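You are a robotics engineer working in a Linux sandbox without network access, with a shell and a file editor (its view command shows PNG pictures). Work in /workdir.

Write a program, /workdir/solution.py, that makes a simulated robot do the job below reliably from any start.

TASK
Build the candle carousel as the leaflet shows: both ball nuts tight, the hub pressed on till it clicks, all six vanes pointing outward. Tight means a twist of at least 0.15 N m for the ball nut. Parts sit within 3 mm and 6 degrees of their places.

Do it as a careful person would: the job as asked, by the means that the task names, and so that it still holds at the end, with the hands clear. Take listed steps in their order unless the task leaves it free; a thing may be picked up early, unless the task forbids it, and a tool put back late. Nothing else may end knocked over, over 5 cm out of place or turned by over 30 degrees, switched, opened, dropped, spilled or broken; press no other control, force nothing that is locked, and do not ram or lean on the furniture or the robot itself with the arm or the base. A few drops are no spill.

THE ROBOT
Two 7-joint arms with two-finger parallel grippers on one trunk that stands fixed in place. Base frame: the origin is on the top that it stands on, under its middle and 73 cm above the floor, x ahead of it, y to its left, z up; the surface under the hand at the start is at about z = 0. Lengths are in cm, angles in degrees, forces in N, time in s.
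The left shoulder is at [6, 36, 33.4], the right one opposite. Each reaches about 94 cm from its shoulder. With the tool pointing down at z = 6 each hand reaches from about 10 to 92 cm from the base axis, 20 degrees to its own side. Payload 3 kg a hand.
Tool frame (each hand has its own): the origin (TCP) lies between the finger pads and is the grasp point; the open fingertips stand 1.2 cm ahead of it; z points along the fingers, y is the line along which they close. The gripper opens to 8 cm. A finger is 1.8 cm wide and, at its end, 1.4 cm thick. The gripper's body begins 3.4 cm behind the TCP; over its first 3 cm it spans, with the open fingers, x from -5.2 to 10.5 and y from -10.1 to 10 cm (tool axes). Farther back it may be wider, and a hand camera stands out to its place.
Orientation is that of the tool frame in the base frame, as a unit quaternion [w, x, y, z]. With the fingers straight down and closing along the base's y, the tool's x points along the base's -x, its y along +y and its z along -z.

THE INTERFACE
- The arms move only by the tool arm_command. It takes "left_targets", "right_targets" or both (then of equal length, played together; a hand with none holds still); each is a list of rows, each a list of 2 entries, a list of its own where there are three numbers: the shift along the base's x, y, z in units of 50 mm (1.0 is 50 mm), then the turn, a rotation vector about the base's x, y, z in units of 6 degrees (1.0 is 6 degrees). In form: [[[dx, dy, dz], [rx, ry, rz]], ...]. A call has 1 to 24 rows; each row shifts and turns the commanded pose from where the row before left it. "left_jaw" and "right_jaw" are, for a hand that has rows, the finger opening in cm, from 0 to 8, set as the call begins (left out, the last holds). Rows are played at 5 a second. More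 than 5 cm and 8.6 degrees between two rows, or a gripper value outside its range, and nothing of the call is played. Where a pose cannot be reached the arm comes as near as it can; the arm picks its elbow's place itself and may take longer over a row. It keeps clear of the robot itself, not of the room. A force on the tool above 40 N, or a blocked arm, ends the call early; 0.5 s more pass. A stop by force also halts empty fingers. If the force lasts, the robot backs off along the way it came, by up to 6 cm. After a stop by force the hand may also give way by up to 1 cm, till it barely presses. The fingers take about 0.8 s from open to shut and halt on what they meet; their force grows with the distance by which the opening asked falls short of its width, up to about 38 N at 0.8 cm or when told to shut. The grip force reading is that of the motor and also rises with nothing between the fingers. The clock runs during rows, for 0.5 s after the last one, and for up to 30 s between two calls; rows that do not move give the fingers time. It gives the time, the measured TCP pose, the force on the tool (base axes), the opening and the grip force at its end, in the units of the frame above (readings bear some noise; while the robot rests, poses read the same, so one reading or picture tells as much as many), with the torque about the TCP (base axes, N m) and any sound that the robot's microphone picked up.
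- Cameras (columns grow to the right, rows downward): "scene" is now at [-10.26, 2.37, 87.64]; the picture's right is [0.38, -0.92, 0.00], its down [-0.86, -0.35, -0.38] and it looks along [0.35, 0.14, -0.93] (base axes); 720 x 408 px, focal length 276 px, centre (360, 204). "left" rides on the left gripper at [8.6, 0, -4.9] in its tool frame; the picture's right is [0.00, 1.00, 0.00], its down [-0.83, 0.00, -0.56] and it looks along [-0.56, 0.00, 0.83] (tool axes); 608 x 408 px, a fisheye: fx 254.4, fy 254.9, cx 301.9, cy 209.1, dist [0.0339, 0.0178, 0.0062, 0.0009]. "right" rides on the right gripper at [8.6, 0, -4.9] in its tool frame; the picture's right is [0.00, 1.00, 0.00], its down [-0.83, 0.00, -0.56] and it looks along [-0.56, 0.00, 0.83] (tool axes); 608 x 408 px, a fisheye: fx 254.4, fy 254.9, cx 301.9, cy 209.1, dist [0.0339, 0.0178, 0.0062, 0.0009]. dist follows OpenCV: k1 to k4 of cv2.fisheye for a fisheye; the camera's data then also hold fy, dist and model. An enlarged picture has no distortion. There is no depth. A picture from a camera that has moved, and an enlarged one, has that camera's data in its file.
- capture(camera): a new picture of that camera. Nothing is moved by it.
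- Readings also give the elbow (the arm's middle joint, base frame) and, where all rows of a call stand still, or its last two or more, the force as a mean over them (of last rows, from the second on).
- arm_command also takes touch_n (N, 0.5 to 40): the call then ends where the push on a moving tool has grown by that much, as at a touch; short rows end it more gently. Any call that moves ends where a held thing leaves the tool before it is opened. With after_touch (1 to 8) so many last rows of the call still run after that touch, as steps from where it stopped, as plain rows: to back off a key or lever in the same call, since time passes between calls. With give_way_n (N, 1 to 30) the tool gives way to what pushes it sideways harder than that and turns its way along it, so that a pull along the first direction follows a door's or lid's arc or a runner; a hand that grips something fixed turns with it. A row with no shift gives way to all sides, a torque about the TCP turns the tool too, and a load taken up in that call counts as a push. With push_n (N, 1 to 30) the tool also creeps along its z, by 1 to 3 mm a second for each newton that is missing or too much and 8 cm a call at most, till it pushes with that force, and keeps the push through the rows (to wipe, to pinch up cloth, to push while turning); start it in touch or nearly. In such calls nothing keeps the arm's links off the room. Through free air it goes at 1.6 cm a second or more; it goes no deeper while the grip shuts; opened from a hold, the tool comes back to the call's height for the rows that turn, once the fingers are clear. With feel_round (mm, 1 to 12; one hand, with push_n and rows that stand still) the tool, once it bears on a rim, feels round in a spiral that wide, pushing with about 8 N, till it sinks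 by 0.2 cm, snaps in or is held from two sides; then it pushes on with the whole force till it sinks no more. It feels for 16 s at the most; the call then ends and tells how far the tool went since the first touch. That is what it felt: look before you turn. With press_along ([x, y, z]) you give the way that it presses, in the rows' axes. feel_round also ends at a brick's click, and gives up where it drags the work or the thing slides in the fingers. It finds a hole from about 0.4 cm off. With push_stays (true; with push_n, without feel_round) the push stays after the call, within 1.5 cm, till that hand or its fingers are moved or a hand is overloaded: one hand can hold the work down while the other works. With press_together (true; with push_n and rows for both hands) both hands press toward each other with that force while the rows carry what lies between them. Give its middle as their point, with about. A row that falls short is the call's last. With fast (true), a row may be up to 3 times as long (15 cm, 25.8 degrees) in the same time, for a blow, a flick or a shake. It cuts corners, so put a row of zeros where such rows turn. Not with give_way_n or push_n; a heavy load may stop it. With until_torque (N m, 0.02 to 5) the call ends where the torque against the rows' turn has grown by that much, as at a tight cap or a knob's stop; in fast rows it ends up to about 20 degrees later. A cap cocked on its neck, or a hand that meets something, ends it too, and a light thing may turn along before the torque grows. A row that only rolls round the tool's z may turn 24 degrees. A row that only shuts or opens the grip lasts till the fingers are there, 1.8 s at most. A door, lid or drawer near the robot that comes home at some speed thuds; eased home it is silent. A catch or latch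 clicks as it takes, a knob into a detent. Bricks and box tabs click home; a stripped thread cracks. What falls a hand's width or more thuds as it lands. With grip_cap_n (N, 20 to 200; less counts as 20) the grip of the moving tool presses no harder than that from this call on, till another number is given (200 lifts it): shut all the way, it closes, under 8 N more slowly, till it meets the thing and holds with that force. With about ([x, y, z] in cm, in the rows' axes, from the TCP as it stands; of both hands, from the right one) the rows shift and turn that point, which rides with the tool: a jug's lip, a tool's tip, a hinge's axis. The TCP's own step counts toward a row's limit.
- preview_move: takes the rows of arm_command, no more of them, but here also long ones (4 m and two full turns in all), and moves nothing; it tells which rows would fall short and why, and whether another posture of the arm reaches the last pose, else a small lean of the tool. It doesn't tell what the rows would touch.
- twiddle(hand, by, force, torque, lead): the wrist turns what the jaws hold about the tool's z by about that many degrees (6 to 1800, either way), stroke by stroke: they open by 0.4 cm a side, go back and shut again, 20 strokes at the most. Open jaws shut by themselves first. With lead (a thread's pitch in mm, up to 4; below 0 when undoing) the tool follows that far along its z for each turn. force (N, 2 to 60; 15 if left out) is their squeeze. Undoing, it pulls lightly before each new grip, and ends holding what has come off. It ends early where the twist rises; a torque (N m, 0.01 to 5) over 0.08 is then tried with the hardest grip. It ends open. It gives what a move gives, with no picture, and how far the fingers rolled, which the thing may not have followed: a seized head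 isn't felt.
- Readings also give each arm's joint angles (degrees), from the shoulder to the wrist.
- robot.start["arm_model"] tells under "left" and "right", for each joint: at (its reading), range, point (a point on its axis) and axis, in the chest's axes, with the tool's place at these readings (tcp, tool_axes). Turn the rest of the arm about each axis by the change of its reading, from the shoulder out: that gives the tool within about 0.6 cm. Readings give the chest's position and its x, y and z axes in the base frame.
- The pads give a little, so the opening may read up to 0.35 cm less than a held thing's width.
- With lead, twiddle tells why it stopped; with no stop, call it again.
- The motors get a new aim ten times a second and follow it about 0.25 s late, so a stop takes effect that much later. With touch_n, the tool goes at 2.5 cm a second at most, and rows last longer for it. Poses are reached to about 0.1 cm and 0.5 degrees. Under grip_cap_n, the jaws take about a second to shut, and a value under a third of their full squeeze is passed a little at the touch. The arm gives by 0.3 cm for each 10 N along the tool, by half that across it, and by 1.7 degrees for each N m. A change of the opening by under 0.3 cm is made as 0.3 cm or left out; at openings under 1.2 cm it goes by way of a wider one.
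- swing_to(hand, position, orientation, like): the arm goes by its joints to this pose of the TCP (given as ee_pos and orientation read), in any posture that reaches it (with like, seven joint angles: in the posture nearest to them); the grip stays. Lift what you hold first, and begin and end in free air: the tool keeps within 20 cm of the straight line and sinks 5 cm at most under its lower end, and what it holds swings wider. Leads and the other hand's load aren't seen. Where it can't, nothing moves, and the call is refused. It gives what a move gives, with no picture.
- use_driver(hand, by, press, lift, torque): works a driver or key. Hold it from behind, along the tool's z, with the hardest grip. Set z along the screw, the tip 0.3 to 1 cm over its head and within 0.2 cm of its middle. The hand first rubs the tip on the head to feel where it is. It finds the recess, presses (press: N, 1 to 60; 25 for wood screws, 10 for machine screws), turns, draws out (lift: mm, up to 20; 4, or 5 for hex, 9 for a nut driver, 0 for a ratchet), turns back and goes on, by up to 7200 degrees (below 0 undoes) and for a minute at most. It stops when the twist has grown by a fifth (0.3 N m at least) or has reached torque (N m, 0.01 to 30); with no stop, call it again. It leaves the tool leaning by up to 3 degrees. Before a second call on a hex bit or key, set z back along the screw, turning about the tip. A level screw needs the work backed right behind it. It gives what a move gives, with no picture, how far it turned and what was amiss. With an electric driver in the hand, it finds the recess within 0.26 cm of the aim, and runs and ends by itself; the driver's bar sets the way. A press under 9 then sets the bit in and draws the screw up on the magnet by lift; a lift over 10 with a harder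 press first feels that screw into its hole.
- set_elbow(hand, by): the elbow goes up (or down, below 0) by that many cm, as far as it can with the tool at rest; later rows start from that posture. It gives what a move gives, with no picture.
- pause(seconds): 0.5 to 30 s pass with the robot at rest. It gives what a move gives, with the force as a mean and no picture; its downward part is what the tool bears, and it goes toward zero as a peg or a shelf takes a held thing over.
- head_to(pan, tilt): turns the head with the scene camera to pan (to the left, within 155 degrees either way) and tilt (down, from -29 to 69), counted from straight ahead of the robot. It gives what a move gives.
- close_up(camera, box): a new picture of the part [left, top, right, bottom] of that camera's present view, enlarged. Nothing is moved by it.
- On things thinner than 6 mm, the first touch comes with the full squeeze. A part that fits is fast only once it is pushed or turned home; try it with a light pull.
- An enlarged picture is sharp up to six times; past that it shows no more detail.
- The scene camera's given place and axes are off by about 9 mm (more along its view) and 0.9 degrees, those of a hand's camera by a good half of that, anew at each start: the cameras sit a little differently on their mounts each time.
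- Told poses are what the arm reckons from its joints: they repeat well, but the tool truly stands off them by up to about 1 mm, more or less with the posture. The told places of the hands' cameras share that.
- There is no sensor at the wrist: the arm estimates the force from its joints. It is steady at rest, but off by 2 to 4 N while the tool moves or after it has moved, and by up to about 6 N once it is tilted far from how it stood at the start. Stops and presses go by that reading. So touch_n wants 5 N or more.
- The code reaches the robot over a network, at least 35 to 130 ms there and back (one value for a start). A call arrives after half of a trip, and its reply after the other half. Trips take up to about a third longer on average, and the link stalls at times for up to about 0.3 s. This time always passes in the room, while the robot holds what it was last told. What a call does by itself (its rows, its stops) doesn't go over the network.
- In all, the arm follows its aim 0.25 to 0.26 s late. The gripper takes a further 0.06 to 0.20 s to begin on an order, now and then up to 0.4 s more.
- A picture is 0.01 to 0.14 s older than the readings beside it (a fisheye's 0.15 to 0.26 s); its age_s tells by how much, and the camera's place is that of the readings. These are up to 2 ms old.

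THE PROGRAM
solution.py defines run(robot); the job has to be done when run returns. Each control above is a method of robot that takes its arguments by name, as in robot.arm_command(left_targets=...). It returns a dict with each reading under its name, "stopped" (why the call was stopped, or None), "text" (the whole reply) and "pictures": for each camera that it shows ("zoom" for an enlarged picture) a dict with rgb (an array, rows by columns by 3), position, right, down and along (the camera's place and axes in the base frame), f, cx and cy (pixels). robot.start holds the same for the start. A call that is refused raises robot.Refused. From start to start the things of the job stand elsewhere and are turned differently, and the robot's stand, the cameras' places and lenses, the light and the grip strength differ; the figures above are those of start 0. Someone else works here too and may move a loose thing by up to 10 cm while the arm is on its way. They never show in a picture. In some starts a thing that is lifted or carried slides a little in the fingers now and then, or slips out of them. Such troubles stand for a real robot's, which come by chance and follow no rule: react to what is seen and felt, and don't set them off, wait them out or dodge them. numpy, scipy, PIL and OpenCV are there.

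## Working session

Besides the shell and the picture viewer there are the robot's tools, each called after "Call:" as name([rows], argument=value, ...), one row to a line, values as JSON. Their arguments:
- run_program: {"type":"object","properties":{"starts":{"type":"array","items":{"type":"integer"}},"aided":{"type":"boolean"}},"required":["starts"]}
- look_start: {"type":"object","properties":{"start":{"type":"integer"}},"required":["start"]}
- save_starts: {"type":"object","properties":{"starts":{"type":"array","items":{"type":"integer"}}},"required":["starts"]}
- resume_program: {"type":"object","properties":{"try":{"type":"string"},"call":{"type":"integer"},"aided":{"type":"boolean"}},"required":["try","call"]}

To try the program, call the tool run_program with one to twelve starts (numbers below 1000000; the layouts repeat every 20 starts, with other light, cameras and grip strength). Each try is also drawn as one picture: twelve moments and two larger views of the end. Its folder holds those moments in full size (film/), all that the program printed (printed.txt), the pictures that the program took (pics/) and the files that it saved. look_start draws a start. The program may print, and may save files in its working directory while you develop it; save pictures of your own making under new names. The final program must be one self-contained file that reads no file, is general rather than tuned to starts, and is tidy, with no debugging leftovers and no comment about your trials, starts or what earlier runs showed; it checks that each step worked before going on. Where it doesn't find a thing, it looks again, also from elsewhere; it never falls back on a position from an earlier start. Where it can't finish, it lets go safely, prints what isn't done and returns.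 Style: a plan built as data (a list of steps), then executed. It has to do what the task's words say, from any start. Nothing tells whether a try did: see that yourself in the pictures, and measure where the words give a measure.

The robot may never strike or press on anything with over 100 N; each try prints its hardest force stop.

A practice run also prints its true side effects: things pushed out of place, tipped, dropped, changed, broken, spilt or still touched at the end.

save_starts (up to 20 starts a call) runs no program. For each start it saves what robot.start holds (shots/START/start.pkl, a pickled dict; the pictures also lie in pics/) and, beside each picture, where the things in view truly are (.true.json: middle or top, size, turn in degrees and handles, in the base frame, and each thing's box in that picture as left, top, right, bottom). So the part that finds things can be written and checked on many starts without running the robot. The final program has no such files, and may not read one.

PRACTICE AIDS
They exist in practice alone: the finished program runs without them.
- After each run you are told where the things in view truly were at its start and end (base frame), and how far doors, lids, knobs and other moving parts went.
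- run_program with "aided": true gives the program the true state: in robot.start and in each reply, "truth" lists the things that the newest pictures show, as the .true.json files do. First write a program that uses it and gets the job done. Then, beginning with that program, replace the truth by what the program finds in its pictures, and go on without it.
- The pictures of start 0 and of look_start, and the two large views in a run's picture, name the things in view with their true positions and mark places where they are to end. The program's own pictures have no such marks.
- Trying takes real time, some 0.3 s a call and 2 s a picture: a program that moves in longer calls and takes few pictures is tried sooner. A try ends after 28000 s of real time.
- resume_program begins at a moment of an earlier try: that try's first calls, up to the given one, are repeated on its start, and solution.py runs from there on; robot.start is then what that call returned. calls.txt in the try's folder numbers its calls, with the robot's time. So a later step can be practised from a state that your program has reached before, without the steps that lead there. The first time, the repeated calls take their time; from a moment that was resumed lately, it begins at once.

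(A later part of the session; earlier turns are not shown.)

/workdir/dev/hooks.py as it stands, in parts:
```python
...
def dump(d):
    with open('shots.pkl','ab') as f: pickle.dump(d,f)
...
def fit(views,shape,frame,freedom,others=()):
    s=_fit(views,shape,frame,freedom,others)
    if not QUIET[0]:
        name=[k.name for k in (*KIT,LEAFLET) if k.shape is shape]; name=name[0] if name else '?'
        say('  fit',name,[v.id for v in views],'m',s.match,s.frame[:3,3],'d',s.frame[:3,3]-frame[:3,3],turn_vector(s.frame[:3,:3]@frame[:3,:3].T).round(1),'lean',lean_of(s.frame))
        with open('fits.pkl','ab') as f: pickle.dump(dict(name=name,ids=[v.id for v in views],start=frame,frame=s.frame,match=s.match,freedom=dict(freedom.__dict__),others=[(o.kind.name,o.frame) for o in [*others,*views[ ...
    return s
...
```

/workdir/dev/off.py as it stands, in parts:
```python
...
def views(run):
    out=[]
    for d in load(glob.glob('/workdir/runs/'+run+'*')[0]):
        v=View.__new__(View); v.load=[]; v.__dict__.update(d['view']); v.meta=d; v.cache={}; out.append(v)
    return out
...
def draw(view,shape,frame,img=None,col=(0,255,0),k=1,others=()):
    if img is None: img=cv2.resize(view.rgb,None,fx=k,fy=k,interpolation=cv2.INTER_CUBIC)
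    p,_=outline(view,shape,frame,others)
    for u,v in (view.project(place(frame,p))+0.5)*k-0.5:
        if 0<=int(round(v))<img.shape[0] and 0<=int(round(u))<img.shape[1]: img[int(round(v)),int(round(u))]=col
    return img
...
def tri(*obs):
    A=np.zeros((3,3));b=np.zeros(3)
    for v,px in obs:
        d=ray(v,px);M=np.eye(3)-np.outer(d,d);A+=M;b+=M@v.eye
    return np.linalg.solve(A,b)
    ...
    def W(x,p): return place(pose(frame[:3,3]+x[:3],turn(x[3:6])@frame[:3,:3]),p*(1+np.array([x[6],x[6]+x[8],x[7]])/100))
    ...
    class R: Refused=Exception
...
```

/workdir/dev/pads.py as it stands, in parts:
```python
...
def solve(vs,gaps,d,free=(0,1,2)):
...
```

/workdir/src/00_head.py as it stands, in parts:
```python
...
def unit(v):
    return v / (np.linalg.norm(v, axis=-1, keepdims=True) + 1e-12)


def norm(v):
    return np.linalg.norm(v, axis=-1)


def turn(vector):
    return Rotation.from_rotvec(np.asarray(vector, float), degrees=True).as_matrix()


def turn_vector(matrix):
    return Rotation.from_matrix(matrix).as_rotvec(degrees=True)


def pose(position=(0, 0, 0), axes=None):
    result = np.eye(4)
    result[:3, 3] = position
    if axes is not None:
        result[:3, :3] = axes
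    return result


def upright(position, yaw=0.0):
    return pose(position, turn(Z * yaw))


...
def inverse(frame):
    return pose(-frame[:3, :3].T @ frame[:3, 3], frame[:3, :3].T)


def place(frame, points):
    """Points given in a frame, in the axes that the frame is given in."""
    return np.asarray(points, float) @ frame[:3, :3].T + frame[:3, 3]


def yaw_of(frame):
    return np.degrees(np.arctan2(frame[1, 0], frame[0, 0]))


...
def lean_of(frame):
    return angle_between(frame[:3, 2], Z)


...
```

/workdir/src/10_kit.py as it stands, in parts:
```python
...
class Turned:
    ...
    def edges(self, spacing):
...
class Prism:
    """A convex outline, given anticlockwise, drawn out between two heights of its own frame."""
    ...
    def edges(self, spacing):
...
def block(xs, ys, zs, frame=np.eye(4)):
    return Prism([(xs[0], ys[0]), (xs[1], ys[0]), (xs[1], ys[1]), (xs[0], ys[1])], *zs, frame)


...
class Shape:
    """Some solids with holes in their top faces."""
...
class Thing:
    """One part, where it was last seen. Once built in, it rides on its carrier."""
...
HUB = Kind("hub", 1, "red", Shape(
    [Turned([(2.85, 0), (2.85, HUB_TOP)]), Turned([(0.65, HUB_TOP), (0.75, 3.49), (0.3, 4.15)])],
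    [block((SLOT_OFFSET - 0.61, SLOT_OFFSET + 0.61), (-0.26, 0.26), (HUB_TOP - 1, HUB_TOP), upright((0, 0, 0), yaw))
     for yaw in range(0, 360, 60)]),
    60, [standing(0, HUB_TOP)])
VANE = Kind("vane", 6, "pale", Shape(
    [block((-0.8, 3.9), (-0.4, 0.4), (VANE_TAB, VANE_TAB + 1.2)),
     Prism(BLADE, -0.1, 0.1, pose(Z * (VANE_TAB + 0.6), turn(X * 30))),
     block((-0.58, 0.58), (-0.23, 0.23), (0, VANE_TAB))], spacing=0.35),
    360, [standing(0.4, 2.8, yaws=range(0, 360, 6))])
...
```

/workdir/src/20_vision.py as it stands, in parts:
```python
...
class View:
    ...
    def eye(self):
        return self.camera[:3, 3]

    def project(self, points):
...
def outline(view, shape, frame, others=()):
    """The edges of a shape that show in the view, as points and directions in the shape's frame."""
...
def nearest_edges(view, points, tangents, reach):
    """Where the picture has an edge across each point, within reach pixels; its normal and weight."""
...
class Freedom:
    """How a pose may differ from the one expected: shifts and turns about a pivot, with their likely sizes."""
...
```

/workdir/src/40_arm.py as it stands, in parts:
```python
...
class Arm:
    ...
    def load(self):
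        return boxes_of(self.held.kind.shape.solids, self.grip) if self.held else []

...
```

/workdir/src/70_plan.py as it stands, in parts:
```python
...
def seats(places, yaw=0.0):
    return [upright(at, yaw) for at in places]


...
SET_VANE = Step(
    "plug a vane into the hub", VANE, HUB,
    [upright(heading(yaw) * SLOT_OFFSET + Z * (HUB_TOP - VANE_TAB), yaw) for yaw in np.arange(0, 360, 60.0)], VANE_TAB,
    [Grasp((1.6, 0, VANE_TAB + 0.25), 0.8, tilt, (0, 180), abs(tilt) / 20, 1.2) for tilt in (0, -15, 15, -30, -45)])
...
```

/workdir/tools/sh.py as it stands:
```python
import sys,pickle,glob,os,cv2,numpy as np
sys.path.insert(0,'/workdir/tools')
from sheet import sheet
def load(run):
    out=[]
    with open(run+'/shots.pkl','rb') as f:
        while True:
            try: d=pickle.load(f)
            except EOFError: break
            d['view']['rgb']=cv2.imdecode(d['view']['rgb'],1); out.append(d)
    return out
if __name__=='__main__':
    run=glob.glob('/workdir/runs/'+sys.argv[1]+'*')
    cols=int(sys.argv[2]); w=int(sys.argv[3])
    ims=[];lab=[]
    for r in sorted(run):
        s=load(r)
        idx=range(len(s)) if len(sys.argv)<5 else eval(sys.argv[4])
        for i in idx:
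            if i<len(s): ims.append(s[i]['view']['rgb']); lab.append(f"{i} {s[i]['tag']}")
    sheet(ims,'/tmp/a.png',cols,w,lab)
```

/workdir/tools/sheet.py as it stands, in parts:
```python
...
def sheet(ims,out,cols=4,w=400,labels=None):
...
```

```bash
cd /workdir; cat dev/hooks.py dev/off.py dev/shapefit.py; for f in tools/b.sh tools/r.sh tools/l.sh tools/ov.py tools/sub.py; do echo "--- $f"; cat $f; done; ls runs | tail -30
```

```text
# ======== development hooks
import pickle, time, traceback, base64, zlib
np.set_printoptions(precision=2,suppress=True,linewidth=170)
LAST=[None]
WATCH=('nut','hub')
LOGF=open('log.txt','w'); NCALL=[0]; NVIEW=[0]; T0=time.time()
def say(*a): print(*[round(float(x),2) if isinstance(x,(float,np.floating)) else x for x in a],file=LOGF,flush=True)
def dump(d):
    with open('shots.pkl','ab') as f: pickle.dump(d,f)
def keep(view,tag,**kw):
    d=dict(view.__dict__); d['cache']={}; d['load']=[]; d['rgb']=cv2.imencode('.png',view.rgb)[1]
    dump(dict(tag=tag,view=d,**kw))
STD=('left_','right_','t:','chest','head pan','left joints','right joints')
def extra(r): return [l[:170] for l in r['text'].split('\n') if l and not l.startswith(STD)]
def st(a,tag=''):
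    r=a.cell.reading; h=a.side
    say(tag,'t',r['t'],a.tool[:3,3],'F',a.force,'T',r[h+'_wrist_torque'],'gap',a.gap,r[h+'_grip_force'],extra(r))
class Proxy:
    def __init__(s,r): s.r=r; s.start=r.start; s.Refused=r.Refused
    def __getattr__(s,name):
        f=getattr(s.r,name)
        def g(**k):
            try: r=f(**k)
            except s.Refused as e: say('  REFUSED',name,str(e)[:200],np.round(k.get('like',[])),LAST[0] and LAST[0].get(k.get('hand','left')+'_joint angles')); raise
            NCALL[0]+=1
            if 'left_joint angles' in r: LAST[0]=r
            h=k.get('hand') or ('left' if 'left_targets' in k else 'right' if 'right_targets' in k else None)
            if name=='close_up' and r.get('truth'):
                L=r['truth']; L=L['things'] if isinstance(L,dict) else L
                say('  truth',len(L),[(x['name'][-6:],x['centre'],x['size'],x['yaw'],x['tilt']) for x in L if any(w in x['name'] for w in WATCH)])
            if name=='preview_move':
                if 'fall short' in r['text']: say('  #%d preview'%NCALL[0],r['text'][:300])
            elif h:
                o={a:b for a,b in k.items() if a not in('hand','left_targets','right_targets','position','orientation','like')}
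                say('  #%d'%NCALL[0],name[:5],h[0],len(k.get(h+'_targets',[])),o or '','t',r['t'],np.array(r[h+'_ee_pos']),'F',np.array(r[h+'_wrist_force']).round(1),'g',r[h+'_finger_gap'],(r['stopped'] or '')[8:80],[l for l in extra(r) if 'ound' in l or 'lick' in l or 'short' in l or 'thud' in l or name in('twiddle',)] or '')
            return r
        return g
_look=Arm.look
def look(s,points=None):
    v=_look(s,points); v.id=NVIEW[0]; NVIEW[0]+=1; keep(v,'v',side=s.side,tool=s.tool,gap=s.gap,call=NCALL[0]); return v
Arm.look=look
_fit=fit; QUIET=[True]; FITS=[]
def fit(views,shape,frame,freedom,others=()):
    s=_fit(views,shape,frame,freedom,others)
    if not QUIET[0]:
        name=[k.name for k in (*KIT,LEAFLET) if k.shape is shape]; name=name[0] if name else '?'
        say('  fit',name,[v.id for v in views],'m',s.match,s.frame[:3,3],'d',s.frame[:3,3]-frame[:3,3],turn_vector(s.frame[:3,:3]@frame[:3,:3].T).round(1),'lean',lean_of(s.frame))
        with open('fits.pkl','ab') as f: pickle.dump(dict(name=name,ids=[v.id for v in views],start=frame,frame=s.frame,match=s.match,freedom=dict(freedom.__dict__),others=[(o.kind.name,o.frame) for o in [*others,*views[0].load]],parts=[([k.name for k in KIT if k.shape is sh][0],fr) for sh,fr in getattr(shape,'parts',[])]),f)
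    return s
_find=Survey.find
def find(s,*a,**k):
    q=QUIET[0]; QUIET[0]=True; r=_find(s,*a,**k); QUIET[0]=q
    say('  found',[(t.kind.name,*t.position.round(1).tolist(),round(yaw_of(t.frame)),round(lean_of(t.frame))) for t in r]); return r
Survey.find=find
_choose=Planner.choose
def choose(s,*a,**k):
    t=time.process_time(); w=_choose(s,*a,**k)
    ty=lambda T: round(np.degrees(np.arctan2(-T[0,1],T[1,1])))
    say('WAY',w.thing.kind.name,w.thing.position,w.arm.side,'tilt',w.grasp.tilt,'yaws',ty(w.pick.tool),ty(w.put.tool),'cost',w.cost,w.pick.cost,w.put.cost,w.pick.joints.round(),w.put.joints.round(),'cpu',time.process_time()-t); return w
Planner.choose=choose
def save_state(cell,tag):
    s={k:v for k,v in cell.robot.start.items() if k!='pictures'}
    s['pictures']={a.side:{**a.lens,'rgb':a.lens['rgb'].shape} for a in cell.arms}
    d=dict(start=s,ncall=NCALL[0],reading={k:v for k,v in cell.reading.items() if k not in('pictures','arm_model')},
        things=[(t.kind.name,t.frame,cell.things.index(t.carrier) if t.carrier else None) for t in cell.things],stands=cell.stands,
        arms=[(a.mounting,cell.things.index(a.held) if a.held else None,a.grip) for a in cell.arms])
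    pickle.dump(d,open(f'state_{tag}.pkl','wb')); say('STATE',tag,'call',NCALL[0],'real',round(time.time()-T0))
def restore(robot,d):
    s=d['start']
    for p in s['pictures'].values():
        if isinstance(p['rgb'],tuple): p['rgb']=np.zeros(p['rgb'],np.uint8)
    robot.start=s; cell=Cell(robot); cell.reading=d['reading']; NCALL[0]=d['ncall']
    K={k.name:k for k in (*KIT,LEAFLET)}
    cell.things=[Thing(K[n],f) for n,f,c in d['things']]
    for t,(n,f,c) in zip(cell.things,d['things']): t.carrier=None if c is None else cell.things[c]
    if d['ncall']==603: cell.all(HUB)[0].frame=upright((49.7,-28.1,0),-7)
    cell.stands=np.vstack([d['stands']]+([column((42.5,-13),4.5,2)] if d['ncall']==486 else [])); cell.floor=0.0
    for a,(m,h,g) in zip(cell.arms,d['arms']): a.mounting=m; a.held=None if h is None else cell.things[h]; a.grip=g
    return cell
def begin(robot):
    robot=Proxy(robot)
    if 'STATE' in globals(): cell=restore(robot,pickle.loads(zlib.decompress(base64.b64decode(STATE))))
    else:
        cell=Cell(robot); cell.take_stock(); save_state(cell,0)
    QUIET[0]=False
    return cell
import sys,glob,json,pickle,time
sys.path.insert(0,'/workdir/tools')
from sh import load
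from sheet import sheet
for f in sorted(glob.glob('/workdir/src/*.py')): exec(compile(open(f).read(),f,'exec'))
np.set_printoptions(precision=2,suppress=True,linewidth=170)
def views(run):
    out=[]
    for d in load(glob.glob('/workdir/runs/'+run+'*')[0]):
        v=View.__new__(View); v.load=[]; v.__dict__.update(d['view']); v.meta=d; v.cache={}; out.append(v)
    return out
def truth(n):
    f=glob.glob(f'/workdir/shots/{n%20}/**/*scene.true.json',recursive=True)[0]
    return json.load(open(f))
def draw(view,shape,frame,img=None,col=(0,255,0),k=1,others=()):
    if img is None: img=cv2.resize(view.rgb,None,fx=k,fy=k,interpolation=cv2.INTER_CUBIC)
    p,_=outline(view,shape,frame,others)
    for u,v in (view.project(place(frame,p))+0.5)*k-0.5:
        if 0<=int(round(v))<img.shape[0] and 0<=int(round(u))<img.shape[1]: img[int(round(v)),int(round(u))]=col
    return img
def cal11(n,tags=('wide',)):
    CAL=pickle.load(open('/tmp/cal11.pkl','rb')); V=[v for v in views(f'011_start{n}') if v.meta['tag'] in tags]
    for v in V:
        v.camera=v.told@CAL[n,v.meta['side']][0]
        if v.dist is not None: v.grey=table_grey(v)
    return V
def flat_rgb(v,z,xs=(0,72),ys=(-58,64),g=0.2):
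    P=np.stack(np.meshgrid(np.arange(xs[1],xs[0],-g),np.arange(ys[1],ys[0],-g),[z],indexing='ij'),-1)[:,:,0]
    return v.sample(v.rgb,v.project(P))*v.shows(P)[...,None]
def ray(v,px):
    d=(np.array(px,float)-v.centre)/v.focal; r=norm(d)
    if v.dist is not None:
        th=r
        for _ in range(20): th=r/np.polyval([*v.dist[::-1],1],th**2)
        loc=np.r_[d/r*np.sin(th),np.cos(th)]
    else: loc=unit(np.r_[d,1])
    return v.camera[:3,:3]@loc
def onz(v,px,z=0):
    d=ray(v,px); return v.eye+d*(z-v.eye[2])/d[2]
def tri(*obs):
    A=np.zeros((3,3));b=np.zeros(3)
    for v,px in obs:
        d=ray(v,px);M=np.eye(3)-np.outer(d,d);A+=M;b+=M@v.eye
    return np.linalg.solve(A,b)
def fits(run):
    F=[]
    try:
        with open(glob.glob('/workdir/runs/'+run+'*')[0]+'/fits.pkl','rb') as f:
            while True: F.append(pickle.load(f))
    except EOFError: return F
def dimfit(vs,shape,frame,free=(1,1,1,0,0,0,1,1,0),others=(),reaches=(10,8,6,4,3,2)):
    """pose + radial %, vertical %, y-extra %"""
    from scipy.optimize import least_squares
    free=np.array(free,bool); x=np.zeros(9)
    def W(x,p): return place(pose(frame[:3,3]+x[:3],turn(x[3:6])@frame[:3,:3]),p*(1+np.array([x[6],x[6]+x[8],x[7]])/100))
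    for reach in reaches:
        fd=[]
        for v in vs:
            p,t=outline(v,shape,pose(frame[:3,3]+x[:3],turn(x[3:6])@frame[:3,:3]),others)
            if len(p)>5: fd.append((v,p,*nearest_edges(v,W(x,p),t@frame[:3,:3].T,reach if v.dist is None else min(reach,3))))
        def res(z):
            y=x.copy(); y[free]=z
            return np.concatenate([np.sum((v.project(W(y,p))-px)*n,1)*np.sqrt(w) for v,p,px,n,w in fd])
        r=least_squares(res,x[free],loss='cauchy',f_scale=reach/5); x[free]=r.x
    return frame[:3,3]+x[:3],x[3:6],x[6:],np.median(abs(r.fun))
def getcell(run,state):
    class R: Refused=Exception
    d=pickle.load(open(glob.glob(f'/workdir/runs/{run}*/state_{state}.pkl')[0],'rb'))
    src=open('/workdir/dev/hooks.py').read(); ns=dict(globals(),NCALL=[0]); exec(src[src.index('def restore'):src.index('def begin')],ns)
    return ns['restore'](R(),d)
exec(open('/workdir/dev/off.py').read())
def ecost(sh,items,reach=(3,8),sig=0.02,show=False):
    c=[]
    for v,fr,*o in items:
        a,t=outline(v,sh,fr,*o); px,n,w=nearest_edges(v,place(fr,a),t,reach[v.dist is None])
        e=np.sum((v.project(place(fr,a))-px)*n,1)/v.pixels_per_cm(fr[:3,3]); c.append(np.mean(w*np.log1p((np.minimum(abs(e),5*sig)/sig)**2)+(1-w)*np.log(26)))
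    if show: print(np.round(c,2))
    return np.mean(c)
def descend(cost,p,steps,moves=None,reps=4):
    p=np.array(p,float); moves=list(np.eye(len(p))) if moves is None else moves
    for step in steps:
        best=cost(p,step)
        for rep in range(reps):
            got=False
            for m in moves:
                for sgn in (1,-1):
                    q=p+sgn*step*m; c=cost(q,step)
                    if c<best: best,p,got=c,q,True; break
            if not got: break
        print(step,round(best,3),p.round(3).tolist(),flush=True)
    return p
--- tools/b.sh
#!/bin/bash
# usage: b.sh experiment.py [run state]
cd /workdir; cat src/*.py dev/hooks.py $1 > solution.py
if [ -n "$2" ]; then python3 - "$2" "$3" <<'PY'
import sys,glob,base64,zlib,pickle
f=glob.glob(f'/workdir/runs/{sys.argv[1]}*/state_{sys.argv[2]}.pkl')[0]; b=open(f,'rb').read()
open('/workdir/solution.py','a').write(f"\nSTATE={base64.b64encode(zlib.compress(b))!r}\n"); print(f,'call',pickle.loads(b)['ncall'])
PY
fi
python3 -m py_compile solution.py; date
--- tools/r.sh
#!/bin/bash
# r.sh from upto [run state]
(cat /workdir/dev/e9.py; echo "FROM,UPTO=$1,$2") > /tmp/e.py; /workdir/tools/b.sh /tmp/e.py $3 $4
--- tools/l.sh
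#!/bin/bash
# brief log: l.sh run [pattern]
cat /workdir/runs/$1*/log.txt | grep -v '^    ' | grep -v -e ' swing ' -e '^  File' | sed 's/  */ /g; s/\[ /[/g; s/arm_c //; s/00000000[0-9]*//g; s/99999999[0-9]*/9/g' | cut -c1-${2:-170}
--- tools/ov.py
# overlay fits: ov.py run cols width [view ids]
exec(open('/workdir/dev/off.py').read())
run=sorted(glob.glob('/workdir/runs/'+sys.argv[1]+'*'))[0]; V=views(run.split('/')[-1]); cols=int(sys.argv[2]); w=int(sys.argv[3])
K={k.name:k for k in (*KIT,LEAFLET)}
F=[]
try:
    with open(run+'/fits.pkl','rb') as f:
        while True: F.append(pickle.load(f))
except (EOFError,FileNotFoundError): pass
ids=eval(sys.argv[4]) if len(sys.argv)>4 else sorted({f['ids'][0] for f in F})
ims=[]
for i in ids:
    v=V[i]; img=v.rgb.copy()
    for f in F:
        if f['ids'][0]==i and f['name'] in K: img=draw(v,K[f['name']].shape,f['frame'],img,(255,0,255) if f['match']>0.3 else (255,0,0),1,[Thing(K[n],fr) for n,fr in f['others']])
        if f['ids'][0]==i and f.get('parts'): img=draw(v,Assembly([Thing(K[n],f['frame']@fr) for n,fr in f['parts']]),f['frame'],img,(0,255,255),1,[Thing(K[n],fr) for n,fr in f['others']])
    ims.append(img)
sheet(ims,'/tmp/a.png',cols,w,[str(i) for i in ids])
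--- tools/sub.py
def sub(path, old, new):
    path=path if path.startswith('/') else '/workdir/'+path
    s=open(path).read()
    assert s.count(old)==1, (path, s.count(old), old)
    open(path,'w').write(s.replace(old,new))
def cut(path, first, after, new):
    """replace from `first` up to (not including) `after`"""
    path=path if path.startswith('/') else '/workdir/'+path
    s=open(path).read(); a=s.index(first); b=s.index(after,a) if after else len(s)
    open(path,'w').write(s[:a]+new+s[b:])
011_start4
011_start5
012_start3
013_start3
014_start3
015_start3
015_start4
016_start3
017_start3
018_start3
019_start4
020_start3
021_start3
022_start3
023_start3
024_start3
025_start3
026_start3
027_start3
028_start3
029_start3
030_start3
031_start3
032_start3
033_start3
034_start3
035_start3
036_start3
037_start3
038_start3
```

```bash
cd /workdir; cat dev/e9.py; cat tools/sheet.py; cat > /tmp/v1.py <<'E'
exec(open('/workdir/dev/off.py').read())
V=views('038')
for v in V: print(v.id if hasattr(v,'id') else None, v.rgb.shape, v.dist is None, v.eye, v.focal)
from PIL import Image
sheet([V[i].rgb for i in (0,2,4,6)],'/tmp/a.png',2,800,['0','2','4','6'])
E
python3 /tmp/v1.py
```

```text
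def run(robot):
    cell=begin(robot); p=Planner(cell)
    try:
        for k,step in list(enumerate(PLAN))[FROM:UPTO]:
            carry_out(cell,p,step); save_state(cell,k+1)
    except Exception as e:
        say(traceback.format_exc()); print('FAILED',e)
import numpy as np, cv2
def sheet(ims,out,cols=4,w=400,labels=None):
    rows=(len(ims)+cols-1)//cols; hs=[int(round(i.shape[0]*min(w/i.shape[1],w/i.shape[0]))) for i in ims]; h=max(hs)
    m=np.zeros((rows*h,cols*w,3),np.uint8)
    for k,i in enumerate(ims):
        s=min(w/i.shape[1],w/i.shape[0]); j=cv2.resize(np.ascontiguousarray(i).astype(np.uint8),None,fx=s,fy=s,interpolation=cv2.INTER_AREA if s<1 else cv2.INTER_CUBIC)[:h,:w]
        if j.ndim==2: j=np.dstack([j]*3)
        y,x=(k//cols)*h,(k%cols)*w; m[y:y+j.shape[0],x:x+j.shape[1]]=j
        cv2.putText(m,str(labels[k] if labels else k),(x+3,y+13),0,0.45,(0,255,255),1)
    cv2.imwrite(out,m[...,::-1])
0 (608, 608, 3) True [40.28 -6.05 27.93] [695.7 695.7]
1 (408, 608, 3) False [40.28 -6.05 27.93] [254.4 254.9]
2 (608, 608, 3) True [23.75 -4.85 33.02] [684.2 684.2]
3 (408, 608, 3) False [23.75 -4.85 33.02] [254.4 254.9]
4 (608, 608, 3) True [17.86  0.79 31.28] [704.5 704.5]
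5 (408, 608, 3) False [17.86  0.79 31.28] [254.4 254.9]
6 (608, 608, 3) True [34.39  9.69 33.07] [684.2 684.2]
7 (408, 608, 3) False [34.39  9.69 33.07] [254.4 254.9]
8 (608, 608, 3) True [37.97  1.53 33.01] [707.6 707.6]
9 (408, 608, 3) False [37.97  1.53 33.01] [254.4 254.9]
10 (608, 608, 3) True [31.91 -6.98 17.77] [712.3 712.3]
11 (408, 608, 3) False [31.91 -6.98 17.77] [254.4 254.9]
12 (608, 608, 3) True [ 38.6  -15.54  23.18] [712.3 712.3]
13 (408, 608, 3) False [ 38.6  -15.54  23.18] [254.4 254.9]
14 (608, 608, 3) True [38.   -3.05 18.66] [713.1 713.1]
15 (408, 608, 3) False [38.   -3.05 18.66] [254.4 254.9]
16 (608, 608, 3) True [42.88 -8.86 24.46] [713.9 713.9]
17 (408, 608, 3) False [42.88 -8.86 24.46] [254.4 254.9]
18 (608, 608, 3) True [ 25.67 -19.81  21.77] [708.8 708.8]
19 (408, 608, 3) False [ 25.67 -19.81  21.77] [254.4 254.9]
```

View /tmp/a.png

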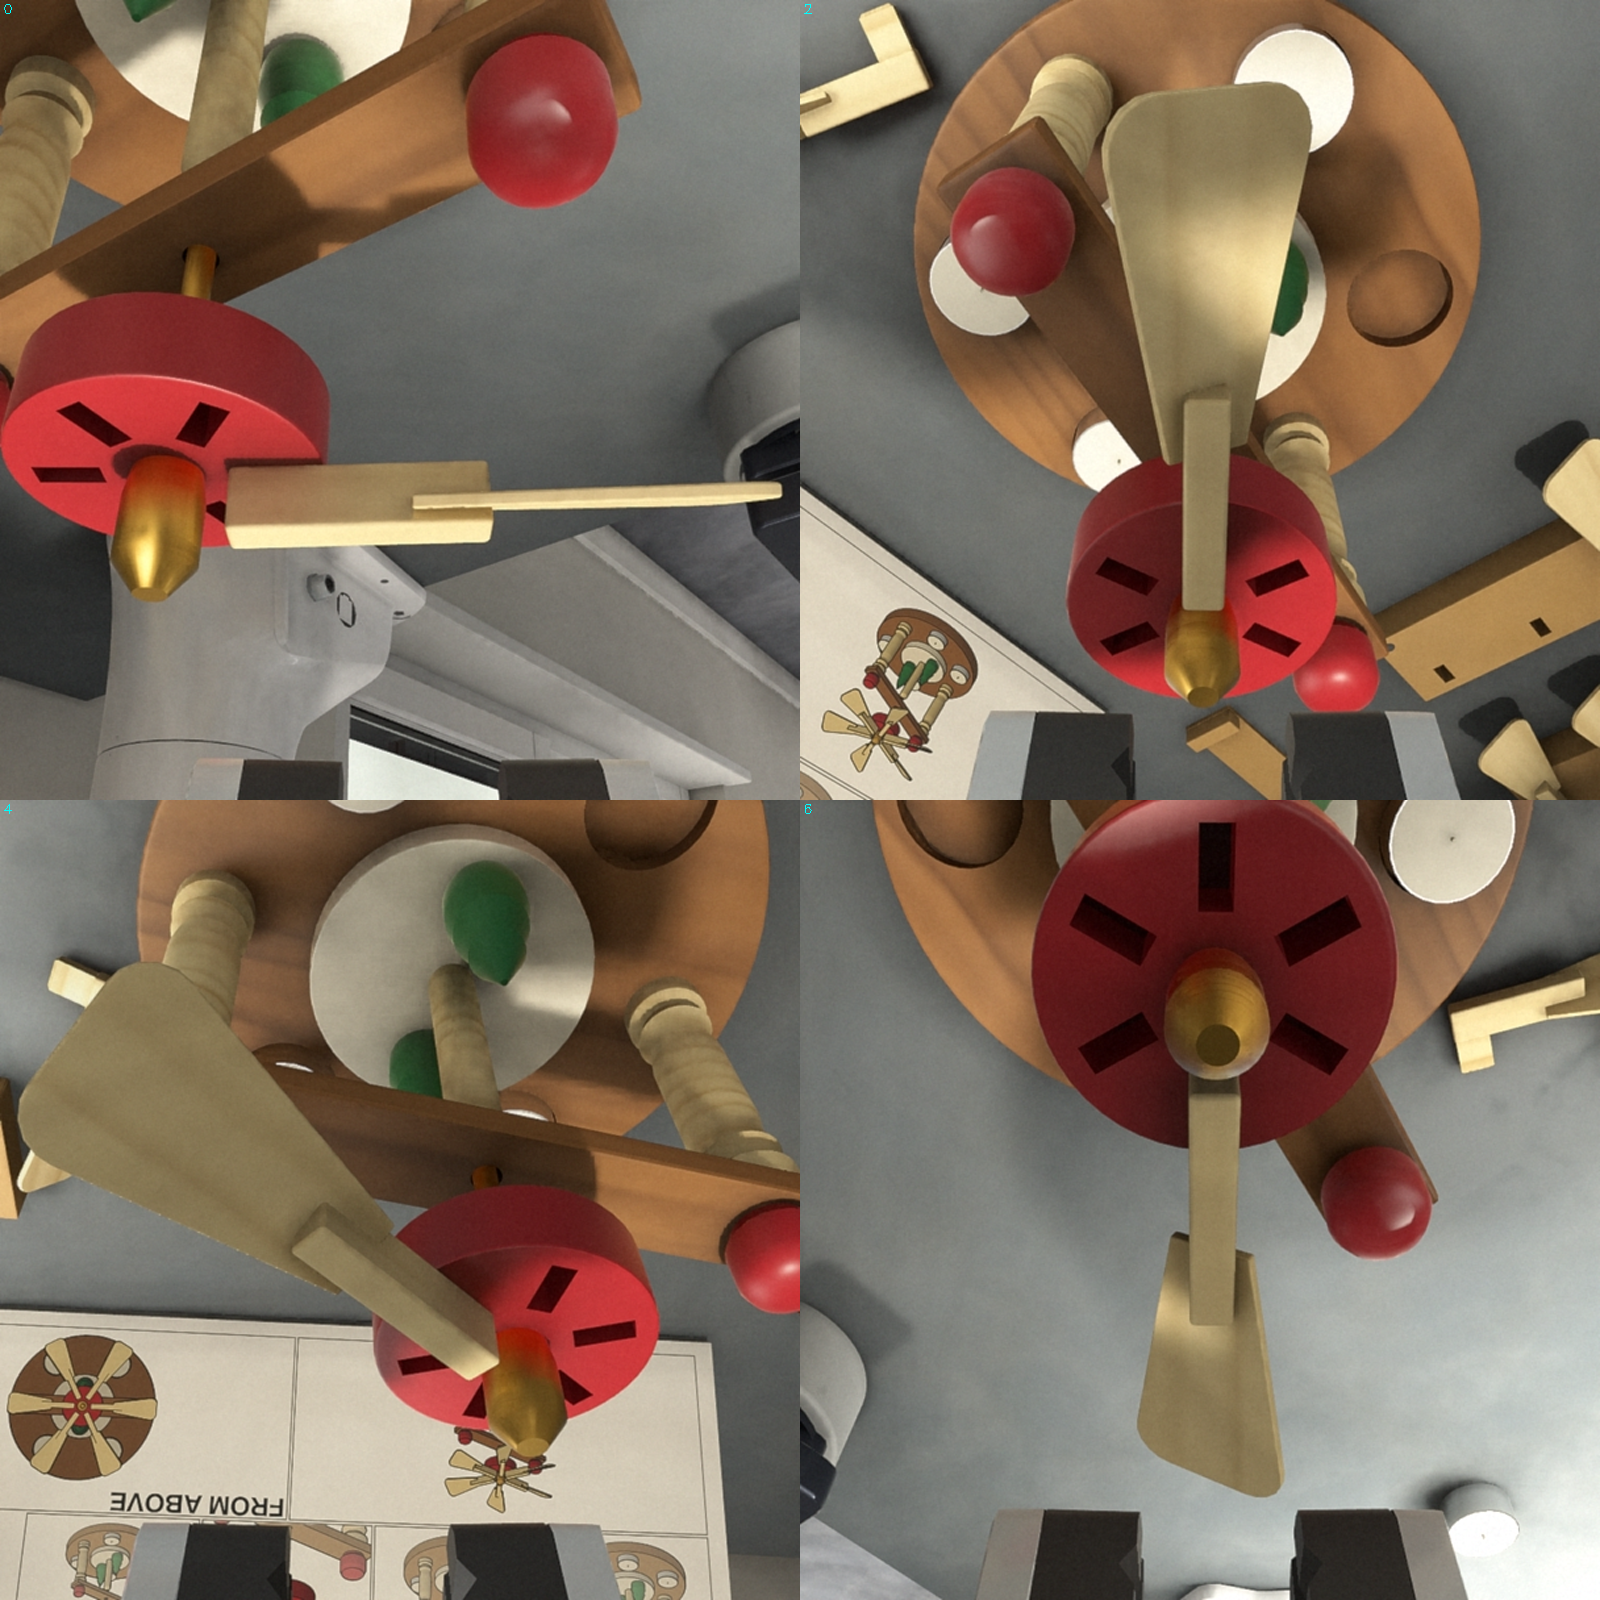

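```bash
cd /workdir; cat > /tmp/v2.py <<'E'
exec(open('/workdir/dev/off.py').read())
V=views('038')
s=608/800
def P(i,x,y): return (V[i],((x%800+0.5)*s-0.5,(y%800+0.5)*s-0.5))
hub=upright((31.85,5.99,17.23),-128.75)
r=fit([V[i] for i in (6,0,2,4,8)],HUB.shape,hub,Freedom(hub,np.array([.3,.3,.3,1,1,2]),np.zeros(6)),[Thing(VANE,hub@SET_VANE.seats[0])]); hub=r.frame; print(hub[:3,3],yaw_of(hub),lean_of(hub),r.match)
pickle.dump(hub,open('/tmp/hub38.pkl','wb'))
seat=hub@upright((1.8,0,1.75))
def T(name,*o):
    p=tri(*o); print(name,place(inverse(seat),p),[round(norm(v.project(p)-px),1) for v,px in o])
T('top outer A',P(6,1191,1324),P(2,1229,399),P(4,320,1226))
T('top outer B',P(6,1234,1325),P(2,1184,402),P(4,292,1248))
T('top inner A',P(6,1189,1095),P(2,1225,610),P(4,499,1362))
T('top inner B',P(6,1240,1095),P(2,1183,610),P(4,472,1380))
T('blade root A',P(6,1173,1233),P(2,1247,445),P(4,394,1222))
T('blade root B',P(6,1253,1253),P(2,1172,464),P(4,337,1295))
E
python3 /tmp/v2.py; python3 - <<'E'
exec(open('/workdir/dev/off.py').read())
V=views('038')
sheet([V[i].rgb for i in (10,12,14,18)],'/tmp/a.png',2,800,['10','12','14','18'])
E
```

```text
[31.87  5.98 17.26] -128.68988838274012 0.4141067633351821 0.7799422
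top outer A [ 4.05 -0.33  1.14] [np.float64(0.5), np.float64(0.5), np.float64(0.7)]
top outer B [4.02 0.41 1.16] [np.float64(1.7), np.float64(1.7), np.float64(2.5)]
top inner A [-0.56 -0.38  1.3 ] [np.float64(0.8), np.float64(1.3), np.float64(1.7)]
top inner B [-0.6   0.38  1.29] [np.float64(1.1), np.float64(0.8), np.float64(1.5)]
blade root A [ 2.62 -0.71  0.27] [np.float64(1.5), np.float64(2.7), np.float64(2.4)]
blade root B [2.6  0.7  0.98] [np.float64(2.2), np.float64(3.4), np.float64(1.8)]
```

View /tmp/a.png

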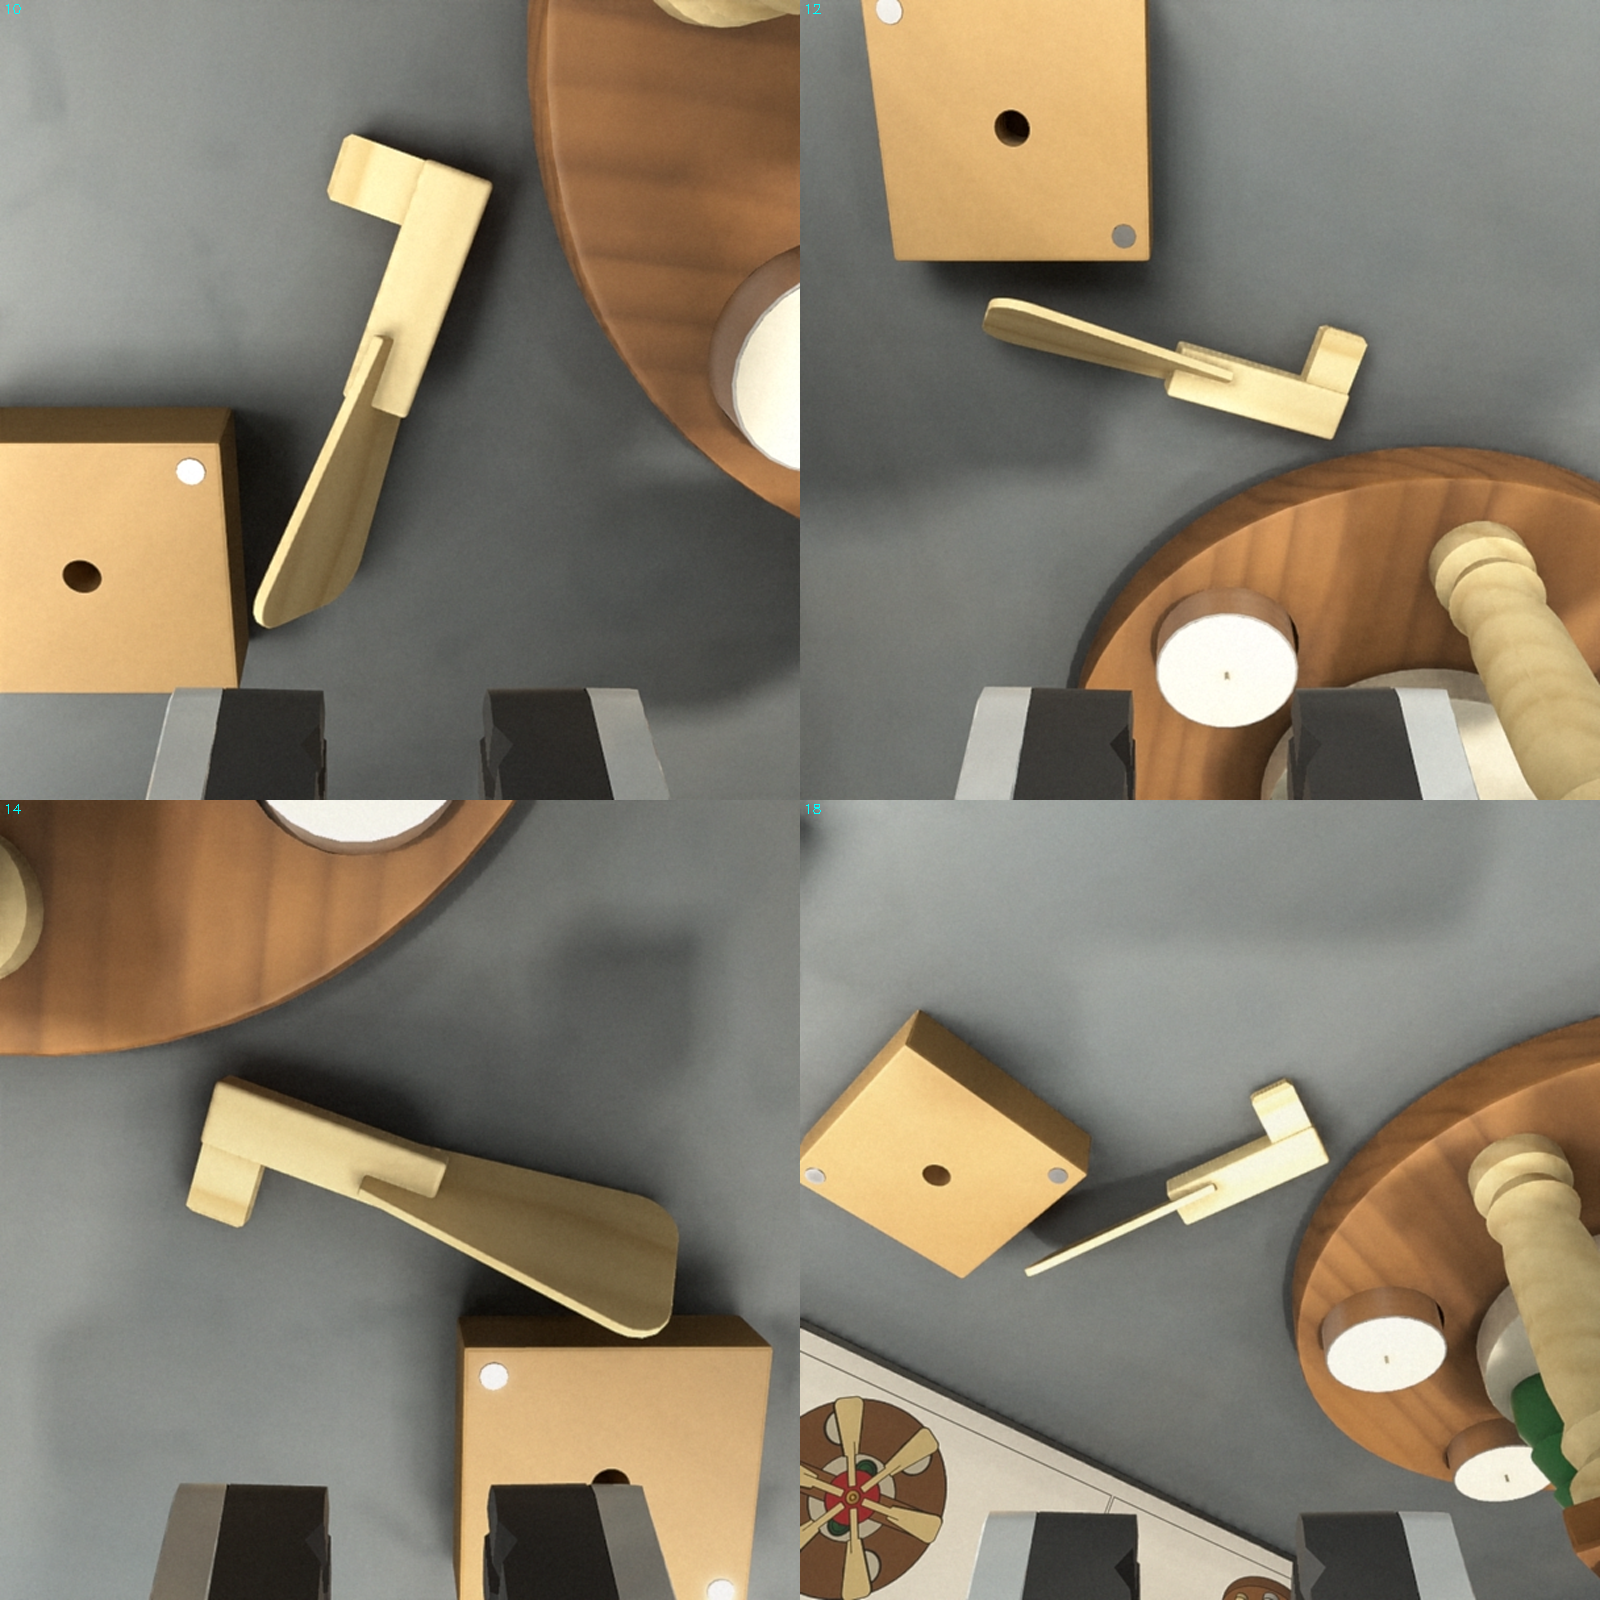

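```bash
cd /workdir; cat > dev/gn.py <<'E'
exec(open('/workdir/dev/off.py').read())
def vis(view,shape,frame,others=()):
    p,t=outline(view,shape,frame,others)
    if not len(p): return np.zeros(0,int)
    return cKDTree(np.c_[shape.edges[:,:6]]).query(np.c_[p,t])[1]
def gnfit(make,p0,sp,groups,reaches=(8,6,5,4,3,3,2.5,2.5)):
    """groups: [views, frame, others, spread6]; make(p)->Shape"""
    p=np.array(p0,float); sp=np.array(sp,float)
    for reach in reaches:
        sh=make(p); dsh=[]
        for k in range(len(p)):
            d=None
            for e in (1e-4,-1e-4):
                q=p.copy(); q[k]+=e; s2=make(q)
                if len(s2.edges)==len(sh.edges): d=(s2.edges[:,:3]-sh.edges[:,:3])/e; break
            dsh.append(d)
        n=len(p)+6*len(groups); J=[];R=[];W=[]
        for g,(vs,fr,oth,s6) in enumerate(groups):
            for v in vs:
                idx=vis(v,sh,fr,oth)
                if len(idx)<8: continue
                a=sh.edges[idx,:3]; t=sh.edges[idx,3:6]
                px,nn,w=nearest_edges(v,place(fr,a),t@fr[:3,:3].T,reach if v.dist is None else min(reach,3))
                def res(pts): return np.sum((v.project(place(fr,pts))-px)*nn,1)
                r=res(a); j=np.zeros((len(a),n))
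                for k in range(len(p)): j[:,k]=(res(a+1e-4*dsh[k][idx])-r)/1e-4
                for k in range(3):
                    j[:,len(p)+6*g+k]=(res(a+1e-4*np.eye(3)[k])-r)/1e-4
                    j[:,len(p)+6*g+3+k]=(res(a@turn(np.eye(3)[k]*1e-3).T)-r)/1e-3
                J.append(j);R.append(r);W.append(w)
        J=np.vstack(J);R=np.concatenate(R);W=np.concatenate(W)
        S=np.r_[sp,np.concatenate([g[3] for g in groups])]; prior=np.r_[p-p0,np.zeros(6*len(groups))]
        x=np.zeros(n)
        for _ in range(8):
            w=W/(1+((R+J@x)/(reach/4))**2)
            x=-np.linalg.solve(J.T@(J*w[:,None])+np.diag(1/(S+1e-6)**2),J.T@(w*R)+prior/(S+1e-6)**2)
        p+=x[:len(p)]
        for g,G in enumerate(groups): d=x[len(p)+6*g:][:6]; G[1]=G[1]@pose(d[:3],turn(d[3:]))
        print(reach,'med',round(np.median(abs(R+J@x)),2),'in',round(np.mean(W*(abs(R+J@x)<1.2)),2),p.round(3).tolist())
    return p
E
cat > /tmp/v3.py <<'E'
exec(open('/workdir/dev/gn.py').read())
V=views('038'); hub=pickle.load(open('/tmp/hub38.pkl','rb'))
s=608/800
def P(i,x,y): return (V[i],((x%800+0.5)*s-0.5,(y%800+0.5)*s-0.5))
# fallen: upper side face corners
a=tri(P(10,492,183),P(12,1333,438),P(14,218,1081),P(18,1329,1161))  # top inner
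b=tri(P(10,405,417),P(12,1168,394),P(14,446,1161),P(18,1187,1224))  # top outer
c=tri(P(10,428,161),P(12,1348,395),P(14,202,1141),P(18,1312,1128))  # bottom inner
x=unit(b-a); z=a-c; z=unit(z-x*(z@x)); y=np.cross(z,x); print(norm(b-a),norm(a-c),y)
sg=np.sign(y[2]); F=pose(a,np.column_stack([x,y,z]))@pose((0.6,-sg*0.39,-2.7))
def make(p):
    x0,x1,hw,h,tl,tt,L,ch,r0,w0,x2,w2,xt,wt,th,ang,zc,cx,cw=p
    B=[(r0,-w0),(x2,-w2),(cx,-cw),(xt,-wt),(xt,wt),(cx,cw),(x2,w2),(r0,w0)]
    z0=1.5-L
    return Shape([block((x0,x1),(-hw,hw),(1.5,1.5+h)),Prism(B,-th,th,pose(Z*(1.5+zc),turn(X*ang))),
       Prism([(-tl+ch,z0),(tl-ch,z0),(tl,z0+ch),(tl,1.5),(-tl,1.5),(-tl,z0+ch)],-tt,tt,pose(axes=turn(X*90)))],spacing=1.5)
p0=[-0.6,4.0,0.39,1.2,0.58,0.23,1.5,0.1,2.6,0.8,7.8,1.75,8.65,1.15,0.1,30,0.6,8.4,1.62]
G=[[[V[i] for i in (0,2,4,6,8)],hub@upright((1.8,0,0.25))@pose(axes=turn(Y*1.5)),[Thing(HUB,hub)],[1,1,1,5,5,5]],[[V[i] for i in (10,12,14,16,18)],F,[],[1,1,1,5,5,5]]]
gnfit(make,p0,[0]*19,G,(12,10,8,6))
p=gnfit(make,p0,[.3]*15+[5]+[.3]*3,G)
r=inverse(hub)@G[0][1]; print('seat',r[:3,3],turn_vector(r[:3,:3])); print('fallen',G[1][1])
sh=make(p)
sheet([draw(V[i],sh,G[i>9][1],None,(255,0,255),2,G[i>9][2]) for i in (0,2,6,10,12,14)],'/tmp/a.png',3,600)
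E
python3 /tmp/v3.py
```

```text
4.575450738935522 1.219398164938323 [ 0.14  0.08 -0.99]
12 med 1.16 in 0.47 [-0.6, 4.0, 0.39, 1.2, 0.58, 0.23, 1.5, 0.1, 2.6, 0.8, 7.8, 1.75, 8.65, 1.15, 0.1, 30.0, 0.6, 8.4, 1.62]
10 med 1.02 in 0.51 [-0.6, 4.0, 0.39, 1.2, 0.58, 0.23, 1.5, 0.1, 2.6, 0.8, 7.8, 1.75, 8.65, 1.15, 0.1, 30.0, 0.6, 8.4, 1.62]
8 med 0.94 in 0.54 [-0.6, 4.0, 0.39, 1.2, 0.58, 0.23, 1.5, 0.1, 2.6, 0.8, 7.8, 1.75, 8.65, 1.15, 0.1, 30.0, 0.6, 8.4, 1.62]
6 med 0.87 in 0.56 [-0.6, 4.0, 0.39, 1.2, 0.58, 0.23, 1.5, 0.1, 2.6, 0.8, 7.8, 1.75, 8.65, 1.15, 0.1, 30.0, 0.6, 8.4, 1.62]
8 med 0.66 in 0.66 [-0.637, 3.964, 0.389, 1.252, 0.604, 0.251, 1.499, 0.118, 2.587, 0.793, 7.934, 1.745, 8.774, 1.118, 0.094, 28.639, 0.647, 8.425, 1.62]
6 med 0.56 in 0.7 [-0.638, 3.964, 0.39, 1.246, 0.604, 0.258, 1.499, 0.112, 2.589, 0.788, 7.985, 1.743, 8.779, 1.133, 0.099, 28.394, 0.64, 8.442, 1.612]
5 med 0.53 in 0.73 [-0.639, 3.965, 0.391, 1.245, 0.603, 0.257, 1.491, 0.104, 2.596, 0.788, 7.997, 1.738, 8.779, 1.138, 0.104, 28.439, 0.634, 8.451, 1.601]
4 med 0.47 in 0.74 [-0.636, 3.966, 0.391, 1.244, 0.603, 0.26, 1.484, 0.096, 2.601, 0.786, 8.011, 1.737, 8.779, 1.128, 0.107, 28.598, 0.632, 8.458, 1.59]
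3 med 0.44 in 0.74 [-0.636, 3.966, 0.391, 1.243, 0.604, 0.256, 1.48, 0.094, 2.606, 0.785, 8.02, 1.737, 8.777, 1.115, 0.109, 28.752, 0.629, 8.472, 1.577]
3 med 0.42 in 0.75 [-0.637, 3.967, 0.391, 1.243, 0.604, 0.257, 1.48, 0.094, 2.608, 0.785, 8.027, 1.737, 8.778, 1.103, 0.109, 28.759, 0.629, 8.487, 1.567]
2.5 med 0.4 in 0.75 [-0.637, 3.967, 0.391, 1.242, 0.604, 0.261, 1.475, 0.088, 2.612, 0.785, 8.029, 1.737, 8.775, 1.075, 0.11, 28.858, 0.627, 8.503, 1.55]
2.5 med 0.4 in 0.75 [-0.637, 3.967, 0.391, 1.242, 0.604, 0.263, 1.475, 0.088, 2.612, 0.785, 8.036, 1.738, 8.775, 1.063, 0.11, 28.83, 0.627, 8.517, 1.537]
seat [ 1.77 -0.04  0.31] [-1.08  1.32  0.3 ]
fallen [[ 0.94  0.15  0.32 34.62]
 [-0.33  0.06  0.94 -7.71]
 [ 0.12 -0.99  0.1   0.35]
 [ 0.    0.    0.    1.  ]]
```

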